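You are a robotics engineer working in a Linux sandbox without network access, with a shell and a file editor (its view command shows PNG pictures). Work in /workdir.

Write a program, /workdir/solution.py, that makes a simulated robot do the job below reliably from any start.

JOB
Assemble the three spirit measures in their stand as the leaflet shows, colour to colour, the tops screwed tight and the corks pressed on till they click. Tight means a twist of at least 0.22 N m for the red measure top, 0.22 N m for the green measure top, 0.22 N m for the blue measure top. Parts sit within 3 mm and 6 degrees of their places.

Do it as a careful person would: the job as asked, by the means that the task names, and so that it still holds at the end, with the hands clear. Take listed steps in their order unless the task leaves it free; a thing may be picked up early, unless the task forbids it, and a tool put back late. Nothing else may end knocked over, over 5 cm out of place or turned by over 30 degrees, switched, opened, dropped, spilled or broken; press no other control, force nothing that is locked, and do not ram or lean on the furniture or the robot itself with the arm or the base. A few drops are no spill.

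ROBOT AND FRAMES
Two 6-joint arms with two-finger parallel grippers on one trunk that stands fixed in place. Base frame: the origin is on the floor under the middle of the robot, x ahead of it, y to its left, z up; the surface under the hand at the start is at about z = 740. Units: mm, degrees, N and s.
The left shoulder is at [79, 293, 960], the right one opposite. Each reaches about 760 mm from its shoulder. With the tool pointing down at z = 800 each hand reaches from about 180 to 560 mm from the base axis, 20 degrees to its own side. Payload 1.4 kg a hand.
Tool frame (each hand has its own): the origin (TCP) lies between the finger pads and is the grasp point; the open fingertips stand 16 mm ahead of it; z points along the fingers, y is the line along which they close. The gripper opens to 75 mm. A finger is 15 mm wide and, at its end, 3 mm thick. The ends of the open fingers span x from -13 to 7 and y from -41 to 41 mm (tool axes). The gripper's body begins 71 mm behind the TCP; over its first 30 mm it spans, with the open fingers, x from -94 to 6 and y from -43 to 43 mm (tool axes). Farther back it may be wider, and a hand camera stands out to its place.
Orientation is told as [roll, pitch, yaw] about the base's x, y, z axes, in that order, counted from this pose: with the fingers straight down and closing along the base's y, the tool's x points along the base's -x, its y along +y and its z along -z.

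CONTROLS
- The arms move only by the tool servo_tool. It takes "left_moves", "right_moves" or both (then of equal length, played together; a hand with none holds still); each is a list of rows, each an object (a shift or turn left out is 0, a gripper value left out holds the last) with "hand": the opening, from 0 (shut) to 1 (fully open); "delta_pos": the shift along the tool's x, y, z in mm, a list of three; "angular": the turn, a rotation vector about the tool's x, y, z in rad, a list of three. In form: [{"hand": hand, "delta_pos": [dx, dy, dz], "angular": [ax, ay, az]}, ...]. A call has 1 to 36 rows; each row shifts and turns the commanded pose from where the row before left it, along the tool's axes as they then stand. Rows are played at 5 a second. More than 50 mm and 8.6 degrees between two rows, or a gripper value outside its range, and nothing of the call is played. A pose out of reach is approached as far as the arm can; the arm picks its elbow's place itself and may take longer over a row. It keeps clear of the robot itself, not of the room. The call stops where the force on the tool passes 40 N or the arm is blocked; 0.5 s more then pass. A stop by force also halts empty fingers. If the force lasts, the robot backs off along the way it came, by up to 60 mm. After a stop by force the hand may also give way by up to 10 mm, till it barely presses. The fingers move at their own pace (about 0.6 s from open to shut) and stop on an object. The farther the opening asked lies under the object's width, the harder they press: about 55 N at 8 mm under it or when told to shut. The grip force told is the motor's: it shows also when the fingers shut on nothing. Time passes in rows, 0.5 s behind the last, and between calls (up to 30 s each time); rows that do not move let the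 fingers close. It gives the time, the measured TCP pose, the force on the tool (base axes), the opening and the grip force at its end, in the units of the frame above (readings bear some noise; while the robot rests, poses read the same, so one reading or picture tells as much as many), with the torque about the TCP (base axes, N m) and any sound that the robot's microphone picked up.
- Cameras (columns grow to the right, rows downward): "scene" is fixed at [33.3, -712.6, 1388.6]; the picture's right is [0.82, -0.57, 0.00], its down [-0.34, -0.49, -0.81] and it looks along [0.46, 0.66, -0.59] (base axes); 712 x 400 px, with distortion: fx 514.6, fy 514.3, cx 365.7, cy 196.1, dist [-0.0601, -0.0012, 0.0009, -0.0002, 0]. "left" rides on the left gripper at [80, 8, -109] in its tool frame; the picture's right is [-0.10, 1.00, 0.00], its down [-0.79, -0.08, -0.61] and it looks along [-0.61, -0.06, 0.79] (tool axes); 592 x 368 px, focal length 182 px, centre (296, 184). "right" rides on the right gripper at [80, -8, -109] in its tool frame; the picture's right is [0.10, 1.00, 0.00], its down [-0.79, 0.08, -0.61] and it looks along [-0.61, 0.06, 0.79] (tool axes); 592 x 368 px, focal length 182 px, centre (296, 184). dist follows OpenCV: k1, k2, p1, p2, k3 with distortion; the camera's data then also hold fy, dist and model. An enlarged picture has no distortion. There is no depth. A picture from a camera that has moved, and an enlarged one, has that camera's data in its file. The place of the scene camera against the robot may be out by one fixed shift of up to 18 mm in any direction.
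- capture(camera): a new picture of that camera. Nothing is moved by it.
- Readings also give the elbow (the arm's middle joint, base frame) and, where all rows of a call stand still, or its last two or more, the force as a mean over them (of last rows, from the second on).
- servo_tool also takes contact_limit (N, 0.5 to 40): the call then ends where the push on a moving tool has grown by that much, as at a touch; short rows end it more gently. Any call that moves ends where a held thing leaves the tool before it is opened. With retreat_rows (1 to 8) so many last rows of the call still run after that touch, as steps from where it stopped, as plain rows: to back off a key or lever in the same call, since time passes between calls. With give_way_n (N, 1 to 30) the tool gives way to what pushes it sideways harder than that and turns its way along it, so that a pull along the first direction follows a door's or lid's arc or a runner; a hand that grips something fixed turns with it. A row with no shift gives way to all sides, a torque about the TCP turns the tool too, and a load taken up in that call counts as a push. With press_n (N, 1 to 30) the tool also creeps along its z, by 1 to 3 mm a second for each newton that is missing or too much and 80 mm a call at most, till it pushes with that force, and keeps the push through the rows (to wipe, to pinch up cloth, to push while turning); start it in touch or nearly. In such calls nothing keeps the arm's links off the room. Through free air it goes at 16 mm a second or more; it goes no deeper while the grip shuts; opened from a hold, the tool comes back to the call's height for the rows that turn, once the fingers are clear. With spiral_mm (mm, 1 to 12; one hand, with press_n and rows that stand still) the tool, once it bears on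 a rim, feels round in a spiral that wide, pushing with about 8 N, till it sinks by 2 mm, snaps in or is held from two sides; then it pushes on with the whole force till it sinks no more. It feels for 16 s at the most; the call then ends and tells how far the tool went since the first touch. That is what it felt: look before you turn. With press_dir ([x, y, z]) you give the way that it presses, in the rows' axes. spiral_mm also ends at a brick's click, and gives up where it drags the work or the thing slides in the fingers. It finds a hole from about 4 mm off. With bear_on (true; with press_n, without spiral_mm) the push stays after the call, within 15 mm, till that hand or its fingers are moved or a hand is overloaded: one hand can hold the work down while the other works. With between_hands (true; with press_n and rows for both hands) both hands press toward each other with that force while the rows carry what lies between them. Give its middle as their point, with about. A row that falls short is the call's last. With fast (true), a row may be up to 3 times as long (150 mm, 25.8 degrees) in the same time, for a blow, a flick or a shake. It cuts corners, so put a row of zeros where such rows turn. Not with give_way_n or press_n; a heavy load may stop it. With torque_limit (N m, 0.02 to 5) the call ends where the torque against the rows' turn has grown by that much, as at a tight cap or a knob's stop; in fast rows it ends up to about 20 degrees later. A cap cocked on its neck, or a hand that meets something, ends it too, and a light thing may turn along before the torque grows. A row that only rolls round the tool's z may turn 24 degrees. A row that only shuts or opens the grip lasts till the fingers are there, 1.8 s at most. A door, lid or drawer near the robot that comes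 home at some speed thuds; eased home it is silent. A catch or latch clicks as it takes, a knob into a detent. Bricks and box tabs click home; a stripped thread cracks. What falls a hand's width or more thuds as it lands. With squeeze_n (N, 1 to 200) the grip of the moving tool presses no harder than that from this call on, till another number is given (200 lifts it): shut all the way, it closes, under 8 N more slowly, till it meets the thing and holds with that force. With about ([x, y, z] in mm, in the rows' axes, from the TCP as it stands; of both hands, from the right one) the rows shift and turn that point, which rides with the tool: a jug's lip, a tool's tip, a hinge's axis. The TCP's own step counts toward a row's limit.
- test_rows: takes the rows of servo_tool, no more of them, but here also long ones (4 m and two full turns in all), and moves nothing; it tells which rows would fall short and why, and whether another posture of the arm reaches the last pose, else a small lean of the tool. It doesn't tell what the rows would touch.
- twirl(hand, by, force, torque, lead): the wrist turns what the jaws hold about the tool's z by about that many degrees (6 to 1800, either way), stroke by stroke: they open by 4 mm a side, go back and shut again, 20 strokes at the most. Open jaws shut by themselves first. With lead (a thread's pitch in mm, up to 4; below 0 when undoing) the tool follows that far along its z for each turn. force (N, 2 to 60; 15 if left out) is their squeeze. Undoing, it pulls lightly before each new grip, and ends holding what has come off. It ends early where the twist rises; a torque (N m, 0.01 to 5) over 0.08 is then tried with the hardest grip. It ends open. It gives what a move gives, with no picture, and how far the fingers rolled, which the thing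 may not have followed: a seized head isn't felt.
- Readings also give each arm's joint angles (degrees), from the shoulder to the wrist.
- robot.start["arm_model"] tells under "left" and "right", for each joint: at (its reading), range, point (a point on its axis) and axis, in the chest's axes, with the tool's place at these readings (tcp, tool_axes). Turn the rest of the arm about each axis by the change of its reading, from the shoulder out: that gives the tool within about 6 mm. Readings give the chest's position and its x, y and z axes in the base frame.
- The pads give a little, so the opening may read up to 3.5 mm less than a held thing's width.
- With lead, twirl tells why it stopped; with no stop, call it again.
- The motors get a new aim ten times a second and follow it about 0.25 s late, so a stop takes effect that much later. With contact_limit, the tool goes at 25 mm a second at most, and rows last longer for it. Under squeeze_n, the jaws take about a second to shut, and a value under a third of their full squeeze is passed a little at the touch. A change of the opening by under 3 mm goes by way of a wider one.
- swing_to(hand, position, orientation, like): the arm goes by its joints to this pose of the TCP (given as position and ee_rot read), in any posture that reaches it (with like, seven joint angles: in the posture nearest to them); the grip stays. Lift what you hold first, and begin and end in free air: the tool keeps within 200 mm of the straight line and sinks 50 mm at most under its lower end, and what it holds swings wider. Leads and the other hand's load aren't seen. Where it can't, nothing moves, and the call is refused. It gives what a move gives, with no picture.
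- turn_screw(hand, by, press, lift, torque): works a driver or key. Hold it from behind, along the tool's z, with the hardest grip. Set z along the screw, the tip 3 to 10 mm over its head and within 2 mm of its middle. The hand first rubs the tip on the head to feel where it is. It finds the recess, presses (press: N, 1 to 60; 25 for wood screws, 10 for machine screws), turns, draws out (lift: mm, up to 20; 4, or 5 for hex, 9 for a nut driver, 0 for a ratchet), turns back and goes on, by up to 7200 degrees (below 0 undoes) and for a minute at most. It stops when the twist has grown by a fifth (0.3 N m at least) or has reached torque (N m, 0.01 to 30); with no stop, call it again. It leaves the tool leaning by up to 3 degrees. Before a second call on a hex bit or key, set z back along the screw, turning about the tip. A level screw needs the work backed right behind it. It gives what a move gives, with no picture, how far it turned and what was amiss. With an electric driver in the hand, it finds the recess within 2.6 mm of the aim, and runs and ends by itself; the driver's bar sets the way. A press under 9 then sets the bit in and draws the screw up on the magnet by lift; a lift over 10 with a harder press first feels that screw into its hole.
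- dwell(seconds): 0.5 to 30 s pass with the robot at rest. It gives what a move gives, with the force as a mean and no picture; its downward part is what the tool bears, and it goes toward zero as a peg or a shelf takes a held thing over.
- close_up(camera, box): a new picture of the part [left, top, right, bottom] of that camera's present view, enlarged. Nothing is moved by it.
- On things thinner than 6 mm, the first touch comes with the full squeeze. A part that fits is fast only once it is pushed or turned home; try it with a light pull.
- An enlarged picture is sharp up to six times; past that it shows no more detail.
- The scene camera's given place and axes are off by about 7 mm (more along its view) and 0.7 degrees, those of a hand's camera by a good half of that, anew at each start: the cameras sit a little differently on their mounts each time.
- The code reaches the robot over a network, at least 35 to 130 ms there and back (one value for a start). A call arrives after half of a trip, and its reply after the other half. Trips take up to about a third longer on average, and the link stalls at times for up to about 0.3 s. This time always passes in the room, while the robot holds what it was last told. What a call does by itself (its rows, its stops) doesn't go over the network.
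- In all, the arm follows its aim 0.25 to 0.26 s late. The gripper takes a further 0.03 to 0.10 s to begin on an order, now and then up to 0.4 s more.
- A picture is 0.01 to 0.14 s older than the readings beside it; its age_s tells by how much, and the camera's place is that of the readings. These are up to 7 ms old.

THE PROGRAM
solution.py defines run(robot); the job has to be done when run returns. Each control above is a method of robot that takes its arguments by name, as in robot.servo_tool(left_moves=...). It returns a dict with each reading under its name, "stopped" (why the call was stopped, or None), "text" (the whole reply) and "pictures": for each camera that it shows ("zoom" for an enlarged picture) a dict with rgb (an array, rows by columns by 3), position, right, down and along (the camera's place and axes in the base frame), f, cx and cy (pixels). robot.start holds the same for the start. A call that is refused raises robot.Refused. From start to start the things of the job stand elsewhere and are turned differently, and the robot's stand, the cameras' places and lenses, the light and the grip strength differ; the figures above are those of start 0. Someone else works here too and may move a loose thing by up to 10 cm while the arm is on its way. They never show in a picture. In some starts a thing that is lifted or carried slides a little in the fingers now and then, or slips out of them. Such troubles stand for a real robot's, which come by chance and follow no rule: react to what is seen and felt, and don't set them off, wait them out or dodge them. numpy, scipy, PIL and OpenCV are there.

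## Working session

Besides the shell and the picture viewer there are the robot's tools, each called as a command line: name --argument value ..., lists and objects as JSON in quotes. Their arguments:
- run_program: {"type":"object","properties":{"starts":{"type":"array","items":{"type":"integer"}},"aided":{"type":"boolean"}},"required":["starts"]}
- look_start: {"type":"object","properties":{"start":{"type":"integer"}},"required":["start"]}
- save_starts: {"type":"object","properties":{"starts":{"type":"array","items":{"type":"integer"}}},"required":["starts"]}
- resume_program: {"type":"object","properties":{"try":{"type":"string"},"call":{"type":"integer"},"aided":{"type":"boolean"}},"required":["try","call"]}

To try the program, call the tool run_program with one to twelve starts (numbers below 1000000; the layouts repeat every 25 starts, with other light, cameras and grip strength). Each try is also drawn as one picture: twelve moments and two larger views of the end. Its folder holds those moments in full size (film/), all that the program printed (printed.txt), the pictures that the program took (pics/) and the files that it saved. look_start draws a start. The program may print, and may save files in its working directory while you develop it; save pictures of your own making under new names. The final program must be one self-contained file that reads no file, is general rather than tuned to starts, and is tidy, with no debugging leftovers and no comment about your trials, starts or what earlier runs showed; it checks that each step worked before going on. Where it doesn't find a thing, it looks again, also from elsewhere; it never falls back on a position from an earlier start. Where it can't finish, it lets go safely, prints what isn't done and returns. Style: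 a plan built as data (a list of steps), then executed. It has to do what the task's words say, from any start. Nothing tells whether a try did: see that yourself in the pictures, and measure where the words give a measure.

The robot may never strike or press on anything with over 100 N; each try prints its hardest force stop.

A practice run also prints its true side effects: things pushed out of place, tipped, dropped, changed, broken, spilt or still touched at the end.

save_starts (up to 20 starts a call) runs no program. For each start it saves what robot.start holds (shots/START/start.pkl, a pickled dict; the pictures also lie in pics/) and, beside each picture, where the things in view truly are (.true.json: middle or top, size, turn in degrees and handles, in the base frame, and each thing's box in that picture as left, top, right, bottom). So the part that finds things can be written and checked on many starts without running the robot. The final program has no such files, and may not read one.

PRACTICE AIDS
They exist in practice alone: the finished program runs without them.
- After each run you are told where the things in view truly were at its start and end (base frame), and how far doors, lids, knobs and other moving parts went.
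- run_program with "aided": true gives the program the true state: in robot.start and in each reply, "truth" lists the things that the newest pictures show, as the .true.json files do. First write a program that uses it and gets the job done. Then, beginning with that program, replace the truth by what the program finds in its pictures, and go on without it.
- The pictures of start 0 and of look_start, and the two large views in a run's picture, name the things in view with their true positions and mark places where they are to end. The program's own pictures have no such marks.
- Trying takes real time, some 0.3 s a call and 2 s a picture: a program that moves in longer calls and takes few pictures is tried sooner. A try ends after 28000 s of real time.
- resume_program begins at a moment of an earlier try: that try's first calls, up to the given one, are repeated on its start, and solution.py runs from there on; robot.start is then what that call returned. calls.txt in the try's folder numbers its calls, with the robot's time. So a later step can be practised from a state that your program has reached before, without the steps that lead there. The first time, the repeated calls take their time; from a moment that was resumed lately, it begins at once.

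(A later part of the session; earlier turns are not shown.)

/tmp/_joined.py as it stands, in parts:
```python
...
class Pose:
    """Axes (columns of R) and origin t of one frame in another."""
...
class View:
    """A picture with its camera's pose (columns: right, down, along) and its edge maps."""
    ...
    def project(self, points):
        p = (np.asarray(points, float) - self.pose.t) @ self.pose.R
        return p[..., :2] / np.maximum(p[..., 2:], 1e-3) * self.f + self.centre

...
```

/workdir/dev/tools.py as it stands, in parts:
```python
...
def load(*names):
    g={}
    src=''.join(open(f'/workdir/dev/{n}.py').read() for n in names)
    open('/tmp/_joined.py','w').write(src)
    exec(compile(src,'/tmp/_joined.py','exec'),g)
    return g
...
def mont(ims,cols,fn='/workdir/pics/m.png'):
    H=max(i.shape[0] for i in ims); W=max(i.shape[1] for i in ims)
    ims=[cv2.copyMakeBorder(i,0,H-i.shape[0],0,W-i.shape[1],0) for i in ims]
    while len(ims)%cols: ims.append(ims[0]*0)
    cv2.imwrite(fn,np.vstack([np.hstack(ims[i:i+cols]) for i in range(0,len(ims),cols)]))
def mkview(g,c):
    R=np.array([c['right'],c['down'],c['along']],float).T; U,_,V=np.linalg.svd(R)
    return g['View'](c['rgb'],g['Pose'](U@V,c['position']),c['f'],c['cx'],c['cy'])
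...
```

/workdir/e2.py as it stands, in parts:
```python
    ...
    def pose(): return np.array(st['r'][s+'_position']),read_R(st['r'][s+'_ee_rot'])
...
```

```bash
cd /workdir && cat dev/tools.py dev/plot.py dev/mont.py; echo ------; cat dev/e5.py 2>/dev/null || cat e5.py; echo -----; cat dev/an5.py 2>/dev/null || cat an5.py
```

```text
import sys,pickle,json,glob,os,time
import numpy as np, cv2
np.set_printoptions(precision=2,suppress=True,linewidth=170)
def load(*names):
    g={}
    src=''.join(open(f'/workdir/dev/{n}.py').read() for n in names)
    open('/tmp/_joined.py','w').write(src)
    exec(compile(src,'/tmp/_joined.py','exec'),g)
    return g
def draw(view,items,scale=1.0,flip=True,text=''):
    im=np.ascontiguousarray(view.rgb[:,:,::-1]); im=np.clip(im*(1.0 if im.mean()>110 else 110/im.mean()),0,255).astype('u1')
    im=cv2.resize(im,None,fx=scale,fy=scale,interpolation=cv2.INTER_CUBIC if scale>1 else cv2.INTER_AREA)
    for shape,pose in items:
        P,u,n,w=view.edges(shape,pose,4/scale)
        if not len(u): continue
        g,wt=view.nearest_edges(u,n,2)
        for p,gg,ww in zip(u,g,wt):
            c=(0,255,0) if abs(gg)<0.9 and ww>0.3 else (0,0,255)
            x,y=np.rint((p+0.5)*scale-0.5).astype(int); im[max(y,0):y+1,max(x,0):x+1]=c
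            if scale<=1.5: im[y:y+2,x:x+1]=c
            else: im[y:y+2,x:x+2]=c
    if flip: im=np.ascontiguousarray(im[::-1,::-1])
    cv2.putText(im,text,(3,12),0,0.42,(0,255,255),1)
    return im
def mont(ims,cols,fn='/workdir/pics/m.png'):
    H=max(i.shape[0] for i in ims); W=max(i.shape[1] for i in ims)
    ims=[cv2.copyMakeBorder(i,0,H-i.shape[0],0,W-i.shape[1],0) for i in ims]
    while len(ims)%cols: ims.append(ims[0]*0)
    cv2.imwrite(fn,np.vstack([np.hstack(ims[i:i+cols]) for i in range(0,len(ims),cols)]))
def mkview(g,c):
    R=np.array([c['right'],c['down'],c['along']],float).T; U,_,V=np.linalg.svd(R)
    return g['View'](c['rgb'],g['Pose'](U@V,c['position']),c['f'],c['cx'],c['cy'])
def readpic(fn):
    c=json.load(open(fn[:-4]+'.json')); c['rgb']=cv2.imread(fn)[:,:,::-1].copy(); return c
def fitdims(g,make,D,free,obs,rounds=5,verbose=True):
    """obs: list of [view,pose,extra]; make(D,extra)->Shape. Refines the free dimensions and the poses."""
    for it in range(rounds):
        reach=[3,2.5,2,1.5,1.5,1.5,1.5,1.5][it]
        H=np.zeros((len(free),)*2); b=np.zeros(len(free)); sup=[]
        for o in obs:
            v,pose,ex=o; sh=make(D,ex)
            F=g['refine']([v],sh,pose,pose,[20]*3+[10]*3,reaches=(reach,reach)); o[1]=pose=F.pose; sup.append(F.support)
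            P,u,n,w=v.edges(sh,pose)
            if len(u)<10: continue
            gap,wt=v.nearest_edges(u,n,reach); wt=wt/(1+(gap/(0.5*reach))**2)**2
            eye=pose.inv()(v.pose.t); A,_,wh=sh.all_edges(eye,spacing=5/v.scale(pose.t)); cnt=np.bincount(wh).tolist()
            from scipy.spatial import cKDTree
            idx=cKDTree(A).query(P)[1]
            W=pose(P); p=(W-v.pose.t)@v.pose.R
            sl=np.c_[n,-(n*p[:,:2]).sum(1)/p[:,2]]*v.f/p[:,2:]@v.pose.R.T
            Jp=np.c_[sl,np.cross(W-pose.t,sl)]
            Jd=[]
            for k in free:
                E=dict(D);E[k]+=0.01
                Jd.append((((make(E,ex).all_edges(eye,cnt)[0]-A)[idx]@pose.R.T)*sl).sum(1)/0.01)
            Jd=np.array(Jd).T
            Hpp=Jp.T@(Jp*wt[:,None])+np.diag([1e-3]*3+[1]*3); Hpd=Jp.T@(Jd*wt[:,None]); S=np.linalg.solve(Hpp,Hpd)
            H+=Jd.T@(Jd*wt[:,None])-Hpd.T@S; b+=Jd.T@(wt*gap)-S.T@(Jp.T@(wt*gap))
        H+=np.eye(len(free))*2; st=np.linalg.solve(H,b)
        for k,s in zip(free,st): D[k]+=float(s)
    if verbose: print('support',np.round(np.mean(sup),3),{k:f'{D[k]:.2f}~{s:.2f}' for k,s in zip(free,np.sqrt(np.diag(np.linalg.inv(H))))})
    return D
import numpy as np, cv2
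COL=[(200,0,0),(0,140,0),(0,0,220),(0,150,200),(180,0,180),(120,120,0),(0,0,0)]
def panel(series,title='',W=300,H=220,dots=True):
    im=np.full((H,W,3),255,np.uint8)
    xs=np.concatenate([np.asarray(s[0],float) for s in series]); ys=np.concatenate([np.asarray(s[1],float) for s in series])
    x0,x1,y0,y1=np.nanmin(xs),np.nanmax(xs),np.nanmin(ys),np.nanmax(ys)
    f=lambda x,y:(int(36+(x-x0)/(x1-x0+1e-9)*(W-42)),int(H-14-(y-y0)/(y1-y0+1e-9)*(H-32)))
    if y0<0<y1: cv2.line(im,f(x0,0),f(x1,0),(200,200,200))
    for k,s in enumerate(series):
        P=[f(x,y) for x,y in zip(s[0],s[1]) if np.isfinite(x+y)]
        if len(s)<3: cv2.polylines(im,[np.array(P)],False,COL[k%7],1,cv2.LINE_AA)
        if dots:
            for p in P: cv2.circle(im,p,1,COL[k%7],-1)
    for t,p in ((title,(40,11)),(f'{y1:.3g}',(0,22)),(f'{y0:.3g}',(0,H-14)),(f'{x0:.3g}',(36,H-2)),(f'{x1:.3g}',(W-36,H-2))): cv2.putText(im,t,p,0,0.36,(0,0,0),1,cv2.LINE_AA)
    return im
def grid(ps,cols,fn):
    while len(ps)%cols: ps.append(ps[0]*0+255)
    cv2.imwrite(fn,np.vstack([np.hstack(ps[i:i+cols]) for i in range(0,len(ps),cols)]))
import sys, cv2, numpy as np, os
out=sys.argv[1]; cols=int(sys.argv[2]); sc=float(sys.argv[3]); fs=sys.argv[4:]
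ims=[]
for f in fs:
    im=cv2.imread(f)
    if im is None: print('missing',f); continue
    im=cv2.resize(im,None,fx=sc,fy=sc,interpolation=cv2.INTER_AREA)
    cv2.putText(im,os.path.basename(f)[:-4][:40],(3,12),0,0.42,(0,255,255),1); ims.append(im)
H=max(i.shape[0] for i in ims); W=max(i.shape[1] for i in ims)
ims=[cv2.copyMakeBorder(i,0,H-i.shape[0],0,W-i.shape[1],0) for i in ims]
while len(ims)%cols: ims.append(ims[0]*0)
cv2.imwrite(out,np.vstack([np.hstack(ims[i:i+cols]) for i in range(0,len(ims),cols)]))
------

import pickle,time
np.set_printoptions(precision=2,suppress=True,linewidth=170)
OUT=open('out.txt','w')
def P(*a): print(*a,file=OUT,flush=True)
def pack(v): return dict(rgb=v.rgb,R=v.pose.R,t=v.pose.t,f=v.f,c=v.centre+0.5)
def calibrate(robot,arms):
    cal=Calibration(arms)
    for a in arms.values():
        a.swing(Pose(tool_rot(0,15),[330,-330*SIGN[a.side],990])); P('swing',np.degrees(a.aim-a.q),a.reply['clock'])
    for a in arms.values():
        s=SIGN[a.side]
        first=True
        for dist,hd,lean,above,aside in ((420,10,15,17,0),(300,0,15,17,0),(300,50,20,17,0),(300,15,38,22,0),(290,-20,25,15,0),(280,20,8,20,-15),(330,60,35,25,15)):
            c=np.array([545,-45,745.]) if cal.stand is None else cal.stand.t
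            g=aimed(a,c,dist,hd*s,lean,above,aside*s)
            sl=ik(a.side,g.t,g.R)[1]
            if sl<5 or g.t[2]<900: P('skip',dist,hd,lean,g.t,sl); continue
            st=a.move(g,200); t0=time.time()
            if first:
                v=a.look(c+block(70,270,0,1)); r=find_labels(v,740.); P(r and (r[0].t,r[1]))
                pr=r[0]; v=a.look(pr(STAND_BLOCK),6)
                F=refine([v],STAND_OUTLINE,pr,pr,[30]*3+[6]*3,(10,8,6,4,3)); F=refine([v],STAND,F.pose,pr,[30]*3+[6]*3)
                first=False
            else:
                v=a.look(cal.stand(STAND_BLOCK),8)
                F=locate([v],STAND_OUTLINE,cal.stand,[15]*3+[3]*3,20,[cal.stand.nudged(turn=v.pose.axis*np.radians(k)) for k in(-2,0,2)]); F=refine([v],STAND,F.pose,cal.stand,[30]*3+[6]*3)
            pre=None if cal.stand is None else (F.pose.t-cal.stand.t,np.degrees(rotlog(F.pose.R@cal.stand.R.T)))
            t1=time.time()
            if F.support>0.45: cal.add(a,v,F)
            P(a.side,g.t,st,'sup %.2f'%F.support,pre,'%.1f %.1f'%(t1-t0,time.time()-t1))
        a.move(Pose(tool_rot(0,15),[330,-330*s,990]),200)
    P(cal.x[:4],cal.x[4:16],cal.x[16:],a.reply['clock']); P(cal.misfits(cal.x)[28:].reshape(-1,6).std(0))
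    return cal
def run(robot):
    arms={s:Arm(robot,s) for s in SIGN}; log=[]
    cal=calibrate(robot,arms)
    rng=np.random.default_rng(0)
    for a in arms.values():
        s=SIGN[a.side]
        a.move(Pose(tool_rot(0,5),[330,-250*s,930]),200)
        for gap in (75,50,25,0):
            a.grip(gap); a.grip(gap)
            log.append(('fingers',a.side,a.gap,pack(a.look(a.tool()(block(10,45,-25,18)))),a.tool().R,a.tool().t,a.mount.R,a.mount.t))
        a.grip(75)
        for t in robot.start['truth']:
            c=np.array(t['centre']); d=c-shoulder(a.side)
            if c[1]*s>0 or not 280<np.hypot(*d[:2])<600 or t['size'][0]>60: continue
            hd=np.degrees(np.arctan2(d[1],d[0]))
            for lean,above in ((15,20),(42,28)):
                dist=100
                while aimed(a,c,dist,hd,lean,above).t[2]<890 or (aimed(a,c,dist,hd,lean,above)*a.mount).t[2]<890: dist+=5
                g=aimed(a,c,dist,hd,lean,above)
                if ik(a.side,g.t,g.R)[1]<5 or np.hypot(*(g.t-shoulder(a.side))[:2])<(250 if lean<20 else 400): continue
                st=a.move(g,200)
                log.append(('part',t,pack(a.look(c+block(24,24,-t['size'][2]/2,t['size'][2]/2))))); 
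                if st: P(st)
        g0=Pose(tool_rot(20*s,35),[550,-110*s,900])
        for k in range(10):
            g=g0.nudged(rng.uniform(-15,15,3)); a.move(g,60); e=[a.tool().t-g.t]
            for i in range(4):
                now=a.tool()
                if not a.trim(g.t-now.t,rotlog(g.R@now.R.T),now.t): break
                e.append(a.tool().t-g.t)
            P(' '.join(str(x.round(1)) for x in e),np.degrees(rotlog(g.R@a.tool().R.T)).round(1))
        P(a.lag_gain)
        a.move(Pose(tool_rot(0,15),[330,-330*s,990]),200)
    sp=robot.start['pictures']['scene']
    if abs(sp['position'][2]-1057)<5:
        a=arms['left']
        for hd,gap in ((0,75),(-70,75),(-70,20)):
            a.hand=gap/75; a.move(Pose(tool_rot(hd,0),[400,150,890]),150); T=a.tool()
            sv=View(sp['rgb'],Pose(np.c_[sp['right'],sp['down'],sp['along']],sp['position']),sp['f'],sp['cx'],sp['cy'])
            u=sv.project(T(block(110,60,-200,25))); b=np.r_[np.maximum(u.min(0),0),np.minimum(u.max(0),[712,400])].astype(int).tolist()
            log.append(('side',robot.close_up(camera='scene',box=b)['pictures']['zoom'],T.R,T.t))
    pickle.dump((log,cal.stand.R,cal.stand.t),open('log.pkl','wb'))
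-----
import sys; sys.path.insert(0,'/workdir/dev')
from tools import *
g=load('a_kin','b_vision'); globals().update(g)
D=dict(pitch=95.,lx0=-48.,lx1=-26.,ly=30.,x0=-53.,x1=35.,py=140.,t=6.,ix=16.,iy=29.,ox=22.,oy=35.,h=16.,c=1.2,cz=1.5,z0=0.)
def make(D,ex=None):
    d=type('d',(),D); lines=outline(d.x0,d.x1,-d.py,d.py,6)+outline(d.x0,d.x1,-d.py,d.py,d.z0); hulls=[box_planes([d.x0,-d.py,d.z0],[d.x1,d.py,6])]
    for y in (-d.pitch,0,d.pitch):
        lines+=outline(d.lx0,d.lx1,y-d.ly,y+d.ly,d.t)+outline(-d.ox,d.ox,y-d.oy,y+d.oy,d.h)+outline(-d.ox,d.ox,y-d.oy,y+d.oy,6)+outline(-d.ix,d.ix,y-d.iy,y+d.iy,6)+outline(-d.ix-d.c,d.ix+d.c,y-d.iy-d.c,y+d.iy+d.c,d.h)
        hulls+=[box_planes([-d.ox,y-d.oy,6],[-d.ix-d.c,y+d.oy,d.h]),box_planes([d.ix+d.c,y-d.oy,6],[d.ox,y+d.oy,d.h]),box_planes([-d.ox,y-d.oy,6],[d.ox,y-d.iy-d.c,d.h]),box_planes([-d.ox,y+d.iy+d.c,6],[d.ox,y+d.oy,d.h])]
    return Shape(lines=lines,hulls=hulls)
if __name__=='__main__' or 1:
    obs=[];ims=[]
    for run,P0 in (('006_start3',[563,-135,740]),('006_start13',[555,-120,740])):
        log=pickle.load(open(f'runs/{run}/log.pkl','rb'))
        sh=make(D); pr=Pose(None,P0)
        F=locate([mkview(g,log[1][1])],sh,pr,[30]*3+[2]*3,30); print(F.pose.t,F.support); 
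        v=mkview(g,log[1][1]); pr=Pose(None,v.on_level(v.project(F.pose.t),740))
        t0=time.time()
        for l in log:
            if l[0]=='grip' or l[1] is None: continue
            v=mkview(g,l[1]); 
            var=[pr.nudged(turn=v.pose.axis*np.radians(a)) for a in (-4,-2,0,2,4)]
            F=locate([v],sh,pr,[30]*3+[5]*3,35,var)
            obs.append([v,F.pose,(run,l[0],l[2:] ,F.support)])
        print(time.time()-t0,np.array([o[2][3] for o in obs if o[2][0]==run]))
    good=[o for o in obs if o[2][3]>0.33]
    fitdims(g,make,D,[k for k in D if k not in('pitch','cz')],good,7)
    pickle.dump([(o[0].pose.R,o[0].pose.t,o[1].R,o[1].t,o[2],refine([o[0]],make(D),o[1],o[1],[9]*6,(1.5,)).support) for o in good],open('cal.pkl','wb'))
    mont([draw(o[0],[(make(D),o[1])],1.3) for o in good[1::25][:4]],2)
```

```bash
cd /workdir && cat runs/007_start18/out.txt | head -80; cat > an7.py <<'E'
import sys; sys.path.insert(0,'/workdir/dev')
from tools import *
log,sR,st=pickle.load(open('runs/007_start18/log.pkl','rb'))
ims=[]
for l in log:
    if l[0]=='side': ims.append(l[1]['rgb'][:,:,::-1]); print(l[2],l[3],l[1]['rgb'].shape,l[1]['position'],l[1]['along'],l[1]['f'])
for l in log:
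    if l[0]=='fingers' and l[1]=='left': ims.append(np.ascontiguousarray(l[3]['rgb'][::-1,::-1,::-1])); print(l[2],l[3]['f'],l[3]['c'])
print([ (l[1]['name']) for l in log if l[0]=='part'])
mont(ims[:6],3)
E
python3 an7.py
```

```text
swing [ 0.06 -0.71  1.26 -1.41  1.34  3.04] 1.2
swing [-0.18 -0.04  1.66 -2.39 -0.82 -2.24] 2.3
skip 420 10 15 [ 409.4   -14.55 1001.05] -23.59769530961816
skip 300 0 15 [476.02 -42.69 903.56] -21.314803136143496
skip 300 50 20 [493.72  19.71 896.95] 25.425604956913617
skip 300 15 38 [437.76 -16.37 885.68] 118.45175317021324
skip 290 -20 25 [454.53 -74.86 874.84] -5.725483223093761
skip 280 20 8 [494.   -98.82 891.37] -88.55975774035016
(array([549.8 , -83.6 , 755.82]), ('red', 'green', 'blue'))
left [559.96  81.82 921.42] None sup 0.70 None 4.5 0.1
(array([559.66, -78.68, 741.07]), ('red', 'green', 'blue'))
right [ 410.31 -115.24  995.13] None sup 0.78 (array([14.32,  5.92,  2.7 ]), array([-0.2 , -1.51,  2.07])) 3.4 0.1
skip 300 0 15 [481.13 -86.04 896.11] 45.70413382862279
skip 300 50 20 [ 498.96 -148.33  889.5 ] 69.37334536856649
skip 300 15 38 [ 443.09 -112.3   878.28] 114.52382116383635
skip 290 -20 25 [459.66 -53.89 867.4 ] 73.84305196307793
skip 280 20 8 [499.13 -29.9  883.92] -16.42418702515897
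right [ 565.27 -210.32  913.98] None sup 0.71 (array([ 2.31, -4.41,  0.51]), array([-0.16, -1.88, -0.39])) 1.7 0.1
[ -4.01 -81.57  -2.68   1.62] [ 0.36  0.16  0.54  1.19 -0.82  0.9  -0.03  0.29 -0.35  0.01  0.03  0.01] [ 0.43  0.17  0.04  1.39 -0.14  2.98  1.18 -0.15 -1.22 -0.19 -0.02  0.06] 21.9
[0.03 0.05 0.11 0.05 0.48 0.23]
[-1.  -2.8  2. ] [-1.  -0.6 -2. ] [-0.7 -0.4 -1.5] [-0.4 -0.4 -1.1] [-0.4 -0.1 -2.1] [-0.7 -0.1 -1. ]
[ 0.7 -1.7 -4.5] [ 0.8 -0.5 -0.1] [-1.2  0.1 -1.8] [-0.5  0.3 -1.6] [-0.6 -0.5  0.4] [-0.7  0.2 -0.1]
[-0.5 -1.  -0.7] [-0.   0.2 -0. ] [-0.3 -0.7  0.1] [-0.3 -0.2  0.3] [-0.   0.3  0.4] [-0.7  0.4 -1. ]
[-1.2 -0.6  0.3] [ 0.8 -0.9  1.7] [-1.6 -0.5  0.5] [-1.4  0.7  0.4] [ 0.5 -0.8  1.6] [-0.3  0.4 -0.9]
[-0.4  0.3  0.9] [-0.2  0.8  1.4] [-0.5 -0.3  1.5] [-0.2  1.1  1.5] [-0.3 -0.5 -1.9] [ 0.6 -0.2  0.8]
[-0.2 -1.4 -2.9] [-0.1 -0.9 -0.8] [-0.3 -0.4 -1.7] [-0.2 -0.7 -0.6] [-0.   0.1 -2. ] [-0.6  0.  -0.3]
[ 0.3 -0.2  0.5] [ 0.2 -0.1 -0. ]
[ 0.6 -0.2  0.7] [-0.   0.1 -0.2]
[0.5 1.8 1.7] [0.3 0.3 2.5] [ 0.3  0.9 -1.5] [ 0.   0.3 -0.7] [ 0.   0.2 -0.7] [ 0.6 -0.2  0.6]
[ 0.3 -0.6  0.2] [ 0.4 -0.9  0.9] [-2.8  0.7 -0.5] [ 1.5 -0.9  1.8] [-1.1  0.3  0.4] [-0.9 -0.2 -0.4]
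[[0.61 0.74 0.7  0.88 1.21 0.83]
 [0.9  1.07 0.86 1.03 1.01 0.82]]
[-0.2 -1.7  1.6] [-0.4 -0.9 -0.5] [ 1.4 -0.4  0.8] [-0.6  0.2  0.2] [-0.4 -0.2  0.3] [-0.5 -0.1 -1. ]
[-0.1 -1.5  0.4] [-0.5 -0.2  0.9] [-0.6 -0.  -0.6]
[ 0.4 -1.  -1.3] [ 0.2 -0.5 -2.4] [-0.   0.2 -1. ] [ 0.1 -0.1 -2.2] [ 0.1 -0.1 -0.8] [-0.7 -0.3 -0.2]
[-1.1  0.8 -2.8] [-0.4  0.1  0.1] [-0.8  0.7 -0.8] [-0.5 -0.7 -0.8] [-0.4  0.2 -0.6] [ 0.2 -0.   0.7]
[-0.1  1.4  2.3] [0.  0.7 1. ] [0.  0.4 1.6] [-0.1  0.3 -0.7] [-0.1  0.4 -0.1] [0.8 0.2 0.2]
[-1.   1.2  1. ] [-0.2 -0.1  1.4] [0.2 0.4 0.3]
[ 0.3 -1.7 -2.9] [ 0.1 -0.7 -0.1] [ 0.  -0.9 -1. ] [-0.3  0.1 -1. ] [-0.1 -1.  -0.8] [-0.3 -0.4 -0.4]
[-1.4 -0.3 -2.9] [1.6 0.  1. ] [-0.9 -0.7 -0.8] [ 0.6 -0.  -0. ] [ 0.3  0.1 -0.1] [-0.6 -0.  -0.3]
[-1.7  1.4 -2.1] [-0.5  1.1 -2.6] [0.1 0.1 0.3] [0.7 0.3 0.8]
[0.7 1.8 1. ] [-0.6  0.7  0.7] [-0.5  0.9  0.7] [-0.6  0.9  0.7] [-0.6  0.9  0.7] [ 0.5 -0.   0.8]
[[0.76 0.72 0.69 1.22 0.67 0.91]
 [0.73 1.1  1.06 1.04 1.01 1.05]]
[[-1. -0.  0.]
 [-0.  1.  0.]
 [-0.  0. -1.]] [399.41 150.91 890.55] (398, 712, 3) [ 271.4  857.7 1056.9] [ 0.27 -0.94 -0.22] 1101.0
[[-0.34  0.94  0.  ]
 [ 0.94  0.34 -0.  ]
 [-0.    0.   -1.  ]] [401.39 149.66 887.89] (398, 712, 3) [ 271.4  857.7 1056.9] [ 0.27 -0.94 -0.22] 1062.1
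[[-0.35  0.94 -0.  ]
 [ 0.94  0.35  0.  ]
 [ 0.   -0.   -1.  ]] [400.09 151.75 889.  ] (398, 712, 3) [ 271.4  857.7 1056.9] [ 0.27 -0.94 -0.22] 1056.5
74.9 697.8 [299.8 185.9]
50.2 697.8 [299.8 185.9]
25.1 697.8 [299.8 185.9]
0.0 697.8 [299.8 185.9]
['red measure body', 'red measure body', 'valve spool', 'short sight glass', 'green measure body', 'green measure body', 'medium sight glass', 'valve spool', 'valve spool', 'tall sight glass', 'red measure top', 'red measure top', 'green measure top', 'green collared cork', 'blue measure top', 'blue collared cork']
```

View /workdir/pics/m.png

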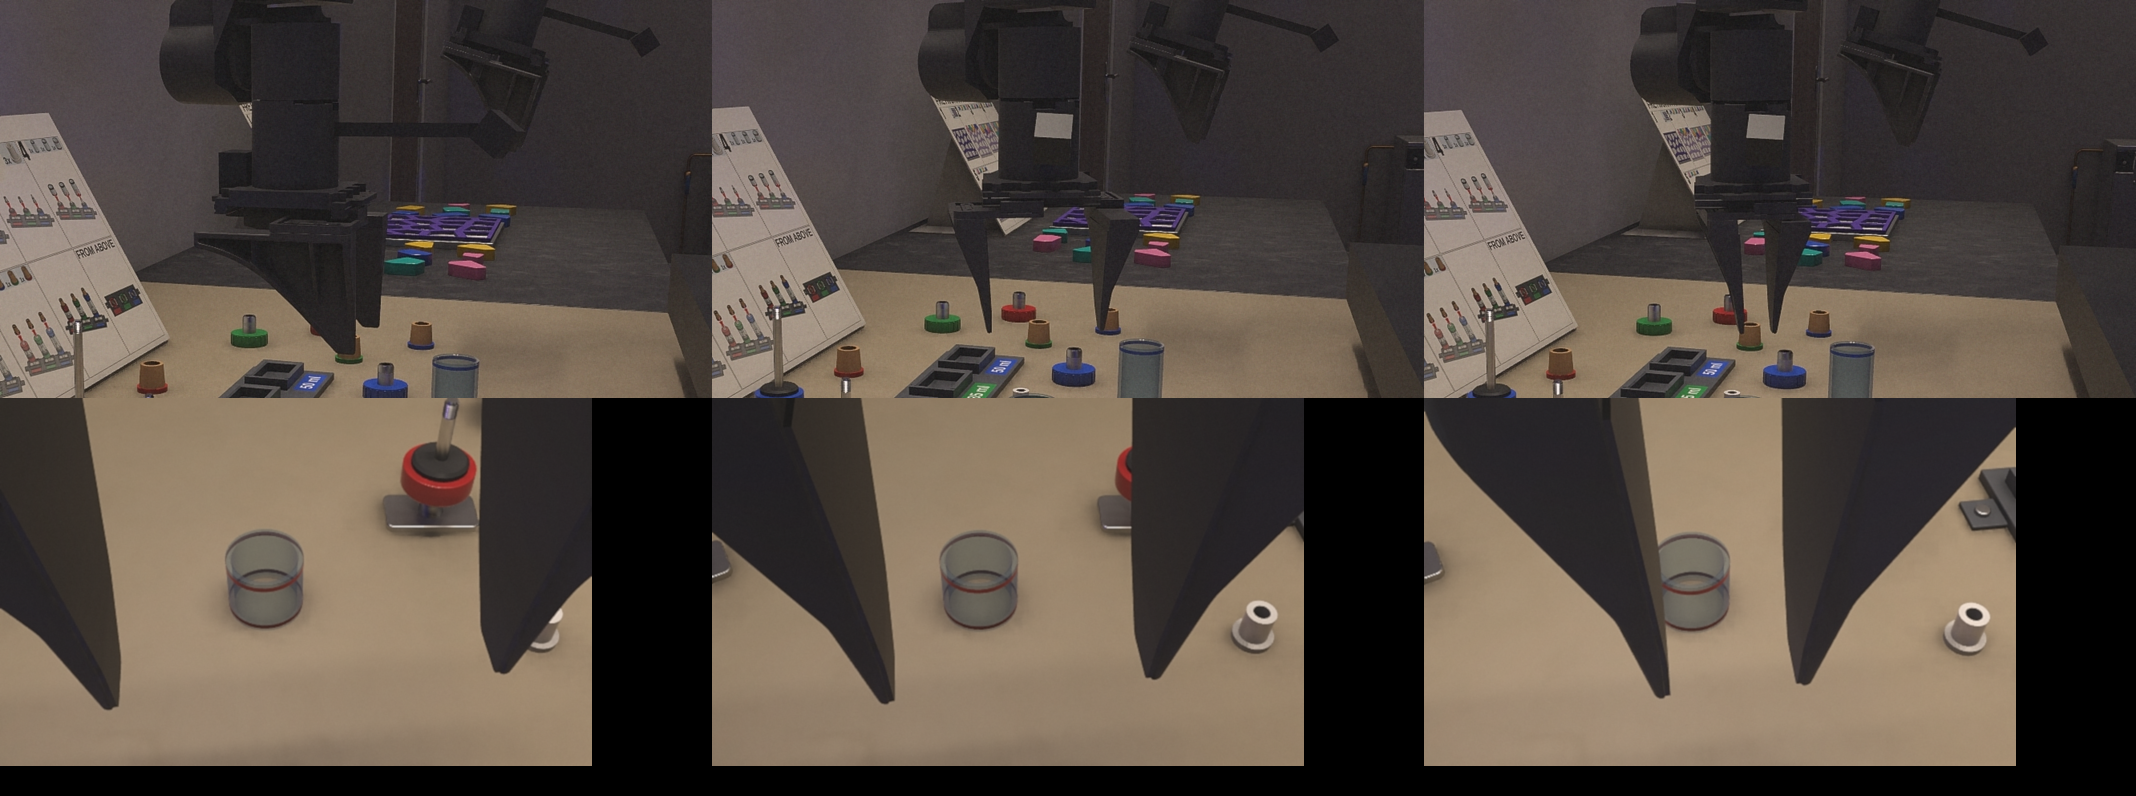

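```bash
cd /workdir && cat > an7.py <<'E'
import sys; sys.path.insert(0,'/workdir/dev')
from tools import *
g=load('a_kin','b_vision'); globals().update(g)
log,sR,st=pickle.load(open('runs/007_start18/log.pkl','rb'))
ims=[]
S=[l for l in log if l[0]=='side']
def prep(l,x0,x1):
    im=np.clip((l[1]['rgb'][:,x0:x1,::-1]/255.)**0.5*300,0,255).astype('u1'); return cv2.resize(im,None,fx=2.2,fy=2.2,interpolation=cv2.INTER_CUBIC)
l=S[0]; v=mkview(g,l[1]); T=Pose(l[2],l[3]); im=prep(l,140,560)
off=np.array([347,353.])-v.project(T([-3,38,16])); print(off)
def px(p,x0): return tuple(np.rint((v.project(T(p))+off-[x0,0])*2.2).astype(int).tolist())
for z in range(-200,21,20):
    for x in range(-120,121,20):
        cv2.circle(im,px([x,0 if z<-70 else 38,z],140),2,(0,255,255) if x and z else (0,0,255),-1)
ims.append(im)
l=S[1]; v=mkview(g,l[1]); T=Pose(l[2],l[3]); im=prep(l,200,470)
print(v.project(T([[0,38,16],[0,-38,16]])))
off=np.array([(277+389)/2,331.])-v.project(T([0,0,16])); print(off)
for z in range(-200,21,20):
    for y in range(-60,61,20):
        cv2.circle(im,px([0,y,z],200),2,(0,255,255) if y and z else (0,0,255),-1)
ims.append(im)
cv2.imwrite('pics/m.png',np.hstack(ims))
E
python3 an7.py
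```

```text
[ 6.64 -7.48]
[[276.48 335.96]
 [384.61 334.03]]
[ 2.26 -3.99]
```

View /workdir/pics/m.png

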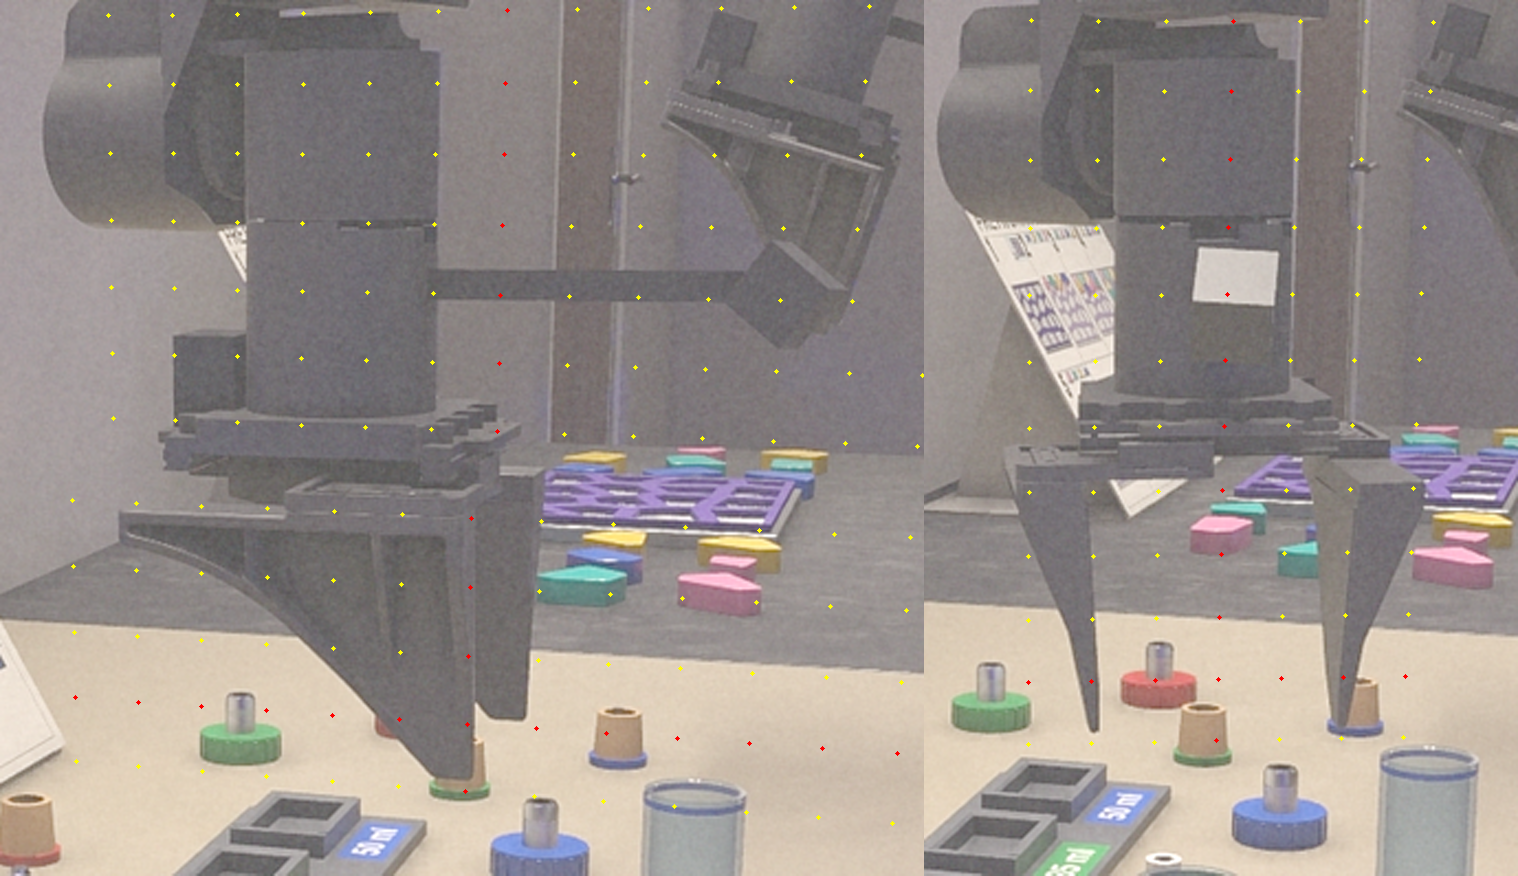

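```bash
cd /workdir && cat > an8.py <<'E'
import sys; sys.path.insert(0,'/workdir/dev')
from tools import *
g=load('a_kin','b_vision'); globals().update(g)
log,sR,st=pickle.load(open('runs/007_start18/log.pkl','rb'))
def V(d): return View(d['rgb'],Pose(d['R'],d['t']),d['f'],*d['c'])
ims=[]
for i,l in enumerate([l for l in log if l[0]=='part']):
    v=V(l[2]); c=np.array(l[1]['centre']); u=v.project(c)
    print(i,l[1]['name'],c,l[1]['size'],l[1]['yaw'],round(v.f),np.linalg.norm(c-v.pose.t).round(),u)
    if i in (0,1,2,3,6,10,11,13,5):
        im=np.clip((v.rgb[::-1,::-1,::-1]/255.)**0.8*330,0,255).astype('u1')[:,140:452]
        ims.append(cv2.resize(im,None,fx=1.3,fy=1.3,interpolation=cv2.INTER_CUBIC))
mont(ims,5)
E
python3 an8.py
```

```text
0 red measure body [558. 138. 781.] [56.0, 42.0, 83.0] -97.0 726 236.0 [301.99 184.85]
1 red measure body [558. 138. 781.] [56.0, 42.0, 83.0] -97.0 591 224.0 [300.99 204.9 ]
2 valve spool [460. 106. 750.] [21.0, 21.0, 21.0] -164.0 1095 270.0 [301.4  198.82]
3 short sight glass [501. 244. 758.] [40.0, 40.0, 36.0] -84.0 1095 261.0 [307.68 194.96]
4 green measure body [542. 412. 788.] [56.0, 42.0, 96.0] -68.0 711 226.0 [282.09 179.8 ]
5 green measure body [542. 412. 788.] [56.0, 42.0, 96.0] -68.0 539 210.0 [283.21 201.61]
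6 medium sight glass [433.  46. 764.] [40.0, 40.0, 49.0] 172.0 915 255.0 [295.77 193.5 ]
7 valve spool [315. 115. 750.] [21.0, 21.0, 21.0] -76.0 1095 270.0 [297.21 198.51]
8 valve spool [467. -68. 750.] [21.0, 21.0, 21.0] -73.0 1108 270.0 [295.91 201.17]
9 tall sight glass [361. -89. 774.] [40.0, 40.0, 68.0] 32.0 795 244.0 [299.63 189.84]
10 red measure top [ 550. -436.  757.] [43.0, 43.0, 34.0] 88.0 1108 266.0 [310.22 192.04]
11 red measure top [ 550. -436.  757.] [43.0, 43.0, 34.0] 88.0 1108 260.0 [308.85 204.2 ]
12 green measure top [ 627. -354.  757.] [43.0, 43.0, 34.0] 167.0 1097 260.0 [303.63 201.66]
13 green collared cork [ 499. -312.  754.] [31.0, 31.0, 28.0] -147.0 1108 267.0 [290.34 190.73]
14 blue measure top [ 437. -182.  757.] [43.0, 43.0, 34.0] 78.0 1095 265.0 [291.17 195.69]
15 blue collared cork [ 431. -399.  754.] [31.0, 31.0, 28.0] -63.0 1095 265.0 [307.1  193.63]
```

View /workdir/pics/m.png

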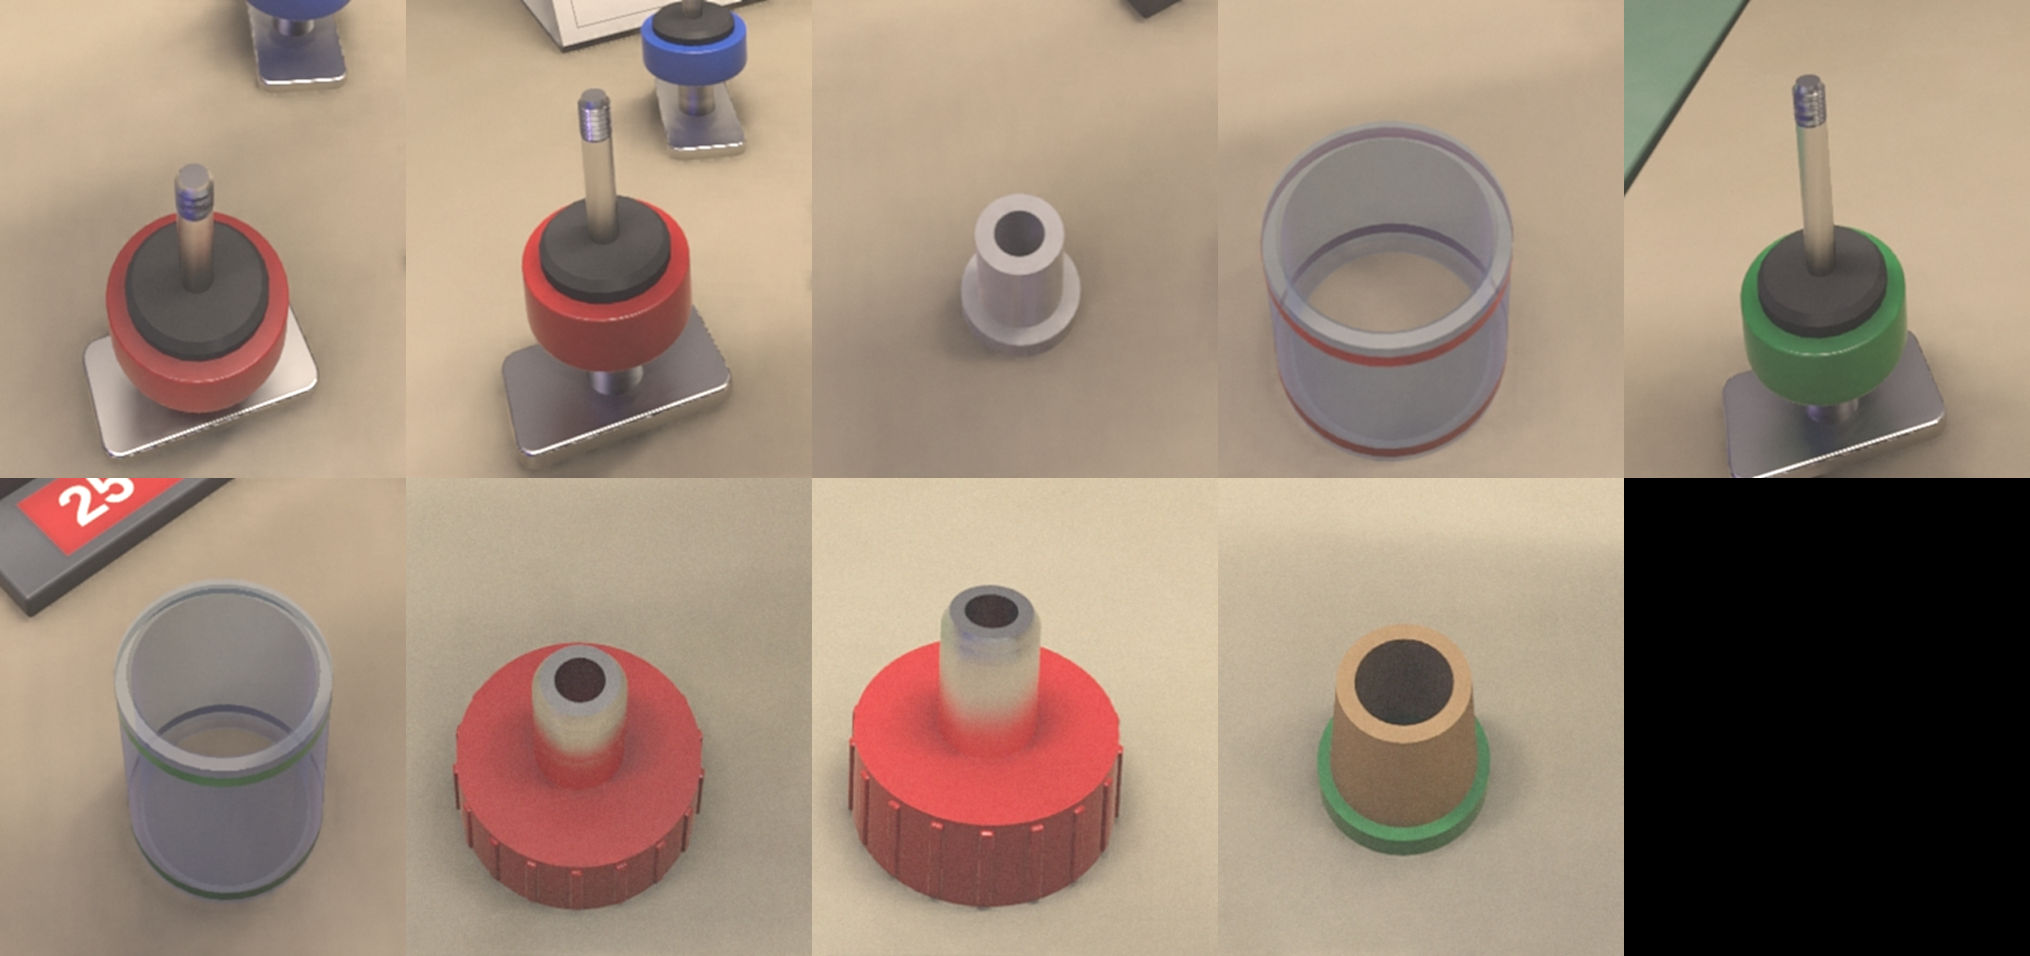

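```bash
cd /workdir && ls runs/003_start0/pics | grep zoom.png | tr '\n' ' '; python3 - <<'E'
import json
for t in json.load(open('/workdir/shots/0/pics/000_scene.true.json')) if isinstance(json.load(open('/workdir/shots/0/pics/000_scene.true.json')),list) else json.load(open('/workdir/shots/0/pics/000_scene.true.json')).get('things'): print(t)
E
cat e2.py | head -40
```

```text
008_zoom.png 011_zoom.png 016_zoom.png 019_zoom.png 024_zoom.png 027_zoom.png 032_zoom.png 035_zoom.png 041_zoom.png 044_zoom.png {'name': 'red measure body', 'centre': [551.0, 147.0, 781.0], 'size': [56.0, 42.0, 83.0], 'yaw': 62.0, 'tilt': 0, 'foot_top_z': [740.0, 823.0], 'box': [336, 147, 352, 169]}
{'name': 'valve spool', 'centre': [398.0, -37.0, 750.0], 'size': [21.0, 21.0, 21.0], 'yaw': -161.0, 'tilt': 0, 'foot_top_z': [740.0, 761.0], 'box': [322, 218, 333, 232]}
{'name': 'short sight glass', 'centre': [299.0, 213.0, 758.0], 'size': [40.0, 40.0, 36.0], 'yaw': 167.0, 'tilt': 0, 'foot_top_z': [740.0, 776.0], 'box': [229, 166, 239, 189]}
{'name': 'green measure body', 'centre': [444.0, 307.0, 788.0], 'size': [56.0, 42.0, 96.0], 'yaw': 127.0, 'tilt': 0, 'foot_top_z': [740.0, 836.0], 'box': [258, 110, 283, 151]}
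{'name': 'valve spool', 'centre': [434.0, 190.0, 750.0], 'size': [21.0, 21.0, 21.0], 'yaw': 124.0, 'tilt': 0, 'foot_top_z': [740.0, 761.0], 'box': [284, 159, 293, 172]}
{'name': 'medium sight glass', 'centre': [321.0, -67.0, 764.0], 'size': [40.0, 40.0, 49.0], 'yaw': -39.0, 'tilt': 0, 'foot_top_z': [740.0, 789.0], 'box': [287, 225, 311, 261]}
{'name': 'blue measure body', 'centre': [592.0, 253.0, 797.0], 'size': [56.0, 42.0, 115.0], 'yaw': -84.0, 'tilt': 0, 'foot_top_z': [740.0, 855.0], 'box': [330, 95, 335, 115]}
{'name': 'valve spool', 'centre': [634.0, 13.0, 750.0], 'size': [21.0, 21.0, 21.0], 'yaw': -103.0, 'tilt': 0, 'foot_top_z': [740.0, 761.0], 'box': [403, 168, 412, 180]}
{'name': 'tall sight glass', 'centre': [621.0, -103.0, 774.0], 'size': [40.0, 40.0, 68.0], 'yaw': 26.0, 'tilt': 0, 'foot_top_z': [740.0, 808.0], 'box': [428, 173, 451, 212]}
{'name': 'red measure top', 'centre': [507.0, -350.0, 757.0], 'size': [43.0, 43.0, 34.0], 'yaw': 80.0, 'tilt': 0, 'foot_top_z': [740.0, 774.0], 'box': [470, 289, 498, 317]}
{'name': 'red collared cork', 'centre': [673.0, -212.0, 754.0], 'size': [31.0, 31.0, 28.0], 'yaw': 45.0, 'tilt': 0, 'foot_top_z': [740.0, 768.0], 'box': [487, 210, 503, 230]}
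{'name': 'green measure top', 'centre': [583.0, -461.0, 757.0], 'size': [43.0, 43.0, 34.0], 'yaw': 41.0, 'tilt': 0, 'foot_top_z': [740.0, 774.0], 'box': [554, 312, 585, 341]}
{'name': 'green collared cork', 'centre': [622.0, -297.0, 754.0], 'size': [31.0, 31.0, 28.0], 'yaw': 148.0, 'tilt': 0, 'foot_top_z': [740.0, 768.0], 'box': [499, 244, 517, 266]}
{'name': 'blue measure top', 'centre': [396.0, -251.0, 757.0], 'size': [43.0, 43.0, 34.0], 'yaw': -26.0, 'tilt': 0, 'foot_top_z': [740.0, 774.0], 'box': [379, 281, 407, 308]}
{'name': 'blue collared cork', 'centre': [274.0, -191.0, 754.0], 'size': [31.0, 31.0, 28.0], 'yaw': -133.0, 'tilt': 0, 'foot_top_z': [740.0, 768.0], 'box': [301, 291, 320, 314]}
def run(robot):
    st={'r':robot.start}; s='right'
    def pose(): return np.array(st['r'][s+'_position']),read_R(st['r'][s+'_ee_rot'])
    cmd=list(pose())
    def show(tag):
        r=st['r'];pp,RR=pose()
        print(f'{tag:14s}','err',pp-cmd[0],np.degrees(rotlog(RR@cmd[1].T)),'F',r[s+'_contact_force'],r[s+'_wrist_torque'],r['stopped'] or '',r['clock'],[v for i,v in enumerate(r[s+'_joint angles']) if i!=2])
    def go(p,R=None,tag='',pad=0,step=30,**k):
        R=cmd[1] if R is None else R
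        rows=rows_between(*cmd,np.array(p,float),R,step=step)+[{}]*pad
        st['r']=robot.servo_tool(**{s+'_moves':rows},**k); cmd[:]=[np.array(p,float),R]
        show(tag)
    def dw(t=0.5):
        st['r']=robot.dwell(seconds=t); show('dwell')
    go([500,-150,930],toolR(20,35),'big'); dw(); dw(); dw(2)
    for i in range(8): go(cmd[0]+[1,0,0],tag='+1x')
    dw()
    for i in range(8): go(cmd[0]+[-1,0,0],tag='-1x')
    dw()
    for i in range(6): go(cmd[0]+[0,2,0],tag='+2y')
    for i in range(6): go(cmd[0]+[0,-2,0],tag='-2y')
    for i in range(6): go(cmd[0]+[0,0,2],tag='+2z')
    for i in range(6): go(cmd[0]+[0,0,-2],tag='-2z')
    for i in range(2):
        go(cmd[0]+[-100,0,0],tag='-100x',pad=4); dw()
        go(cmd[0]+[100,0,0],tag='+100x',pad=4); dw()
    for i in range(2):
        go(cmd[0]+[-100,0,0],tag='-100x')
        go(cmd[0]+[100,0,0],tag='+100x')
    dw(); dw()
    for i in range(2):
        go(cmd[0]+[0,0,-50],tag='-50z',step=5); dw()
        go(cmd[0]+[0,0,50],tag='+50z',step=5); dw()
```

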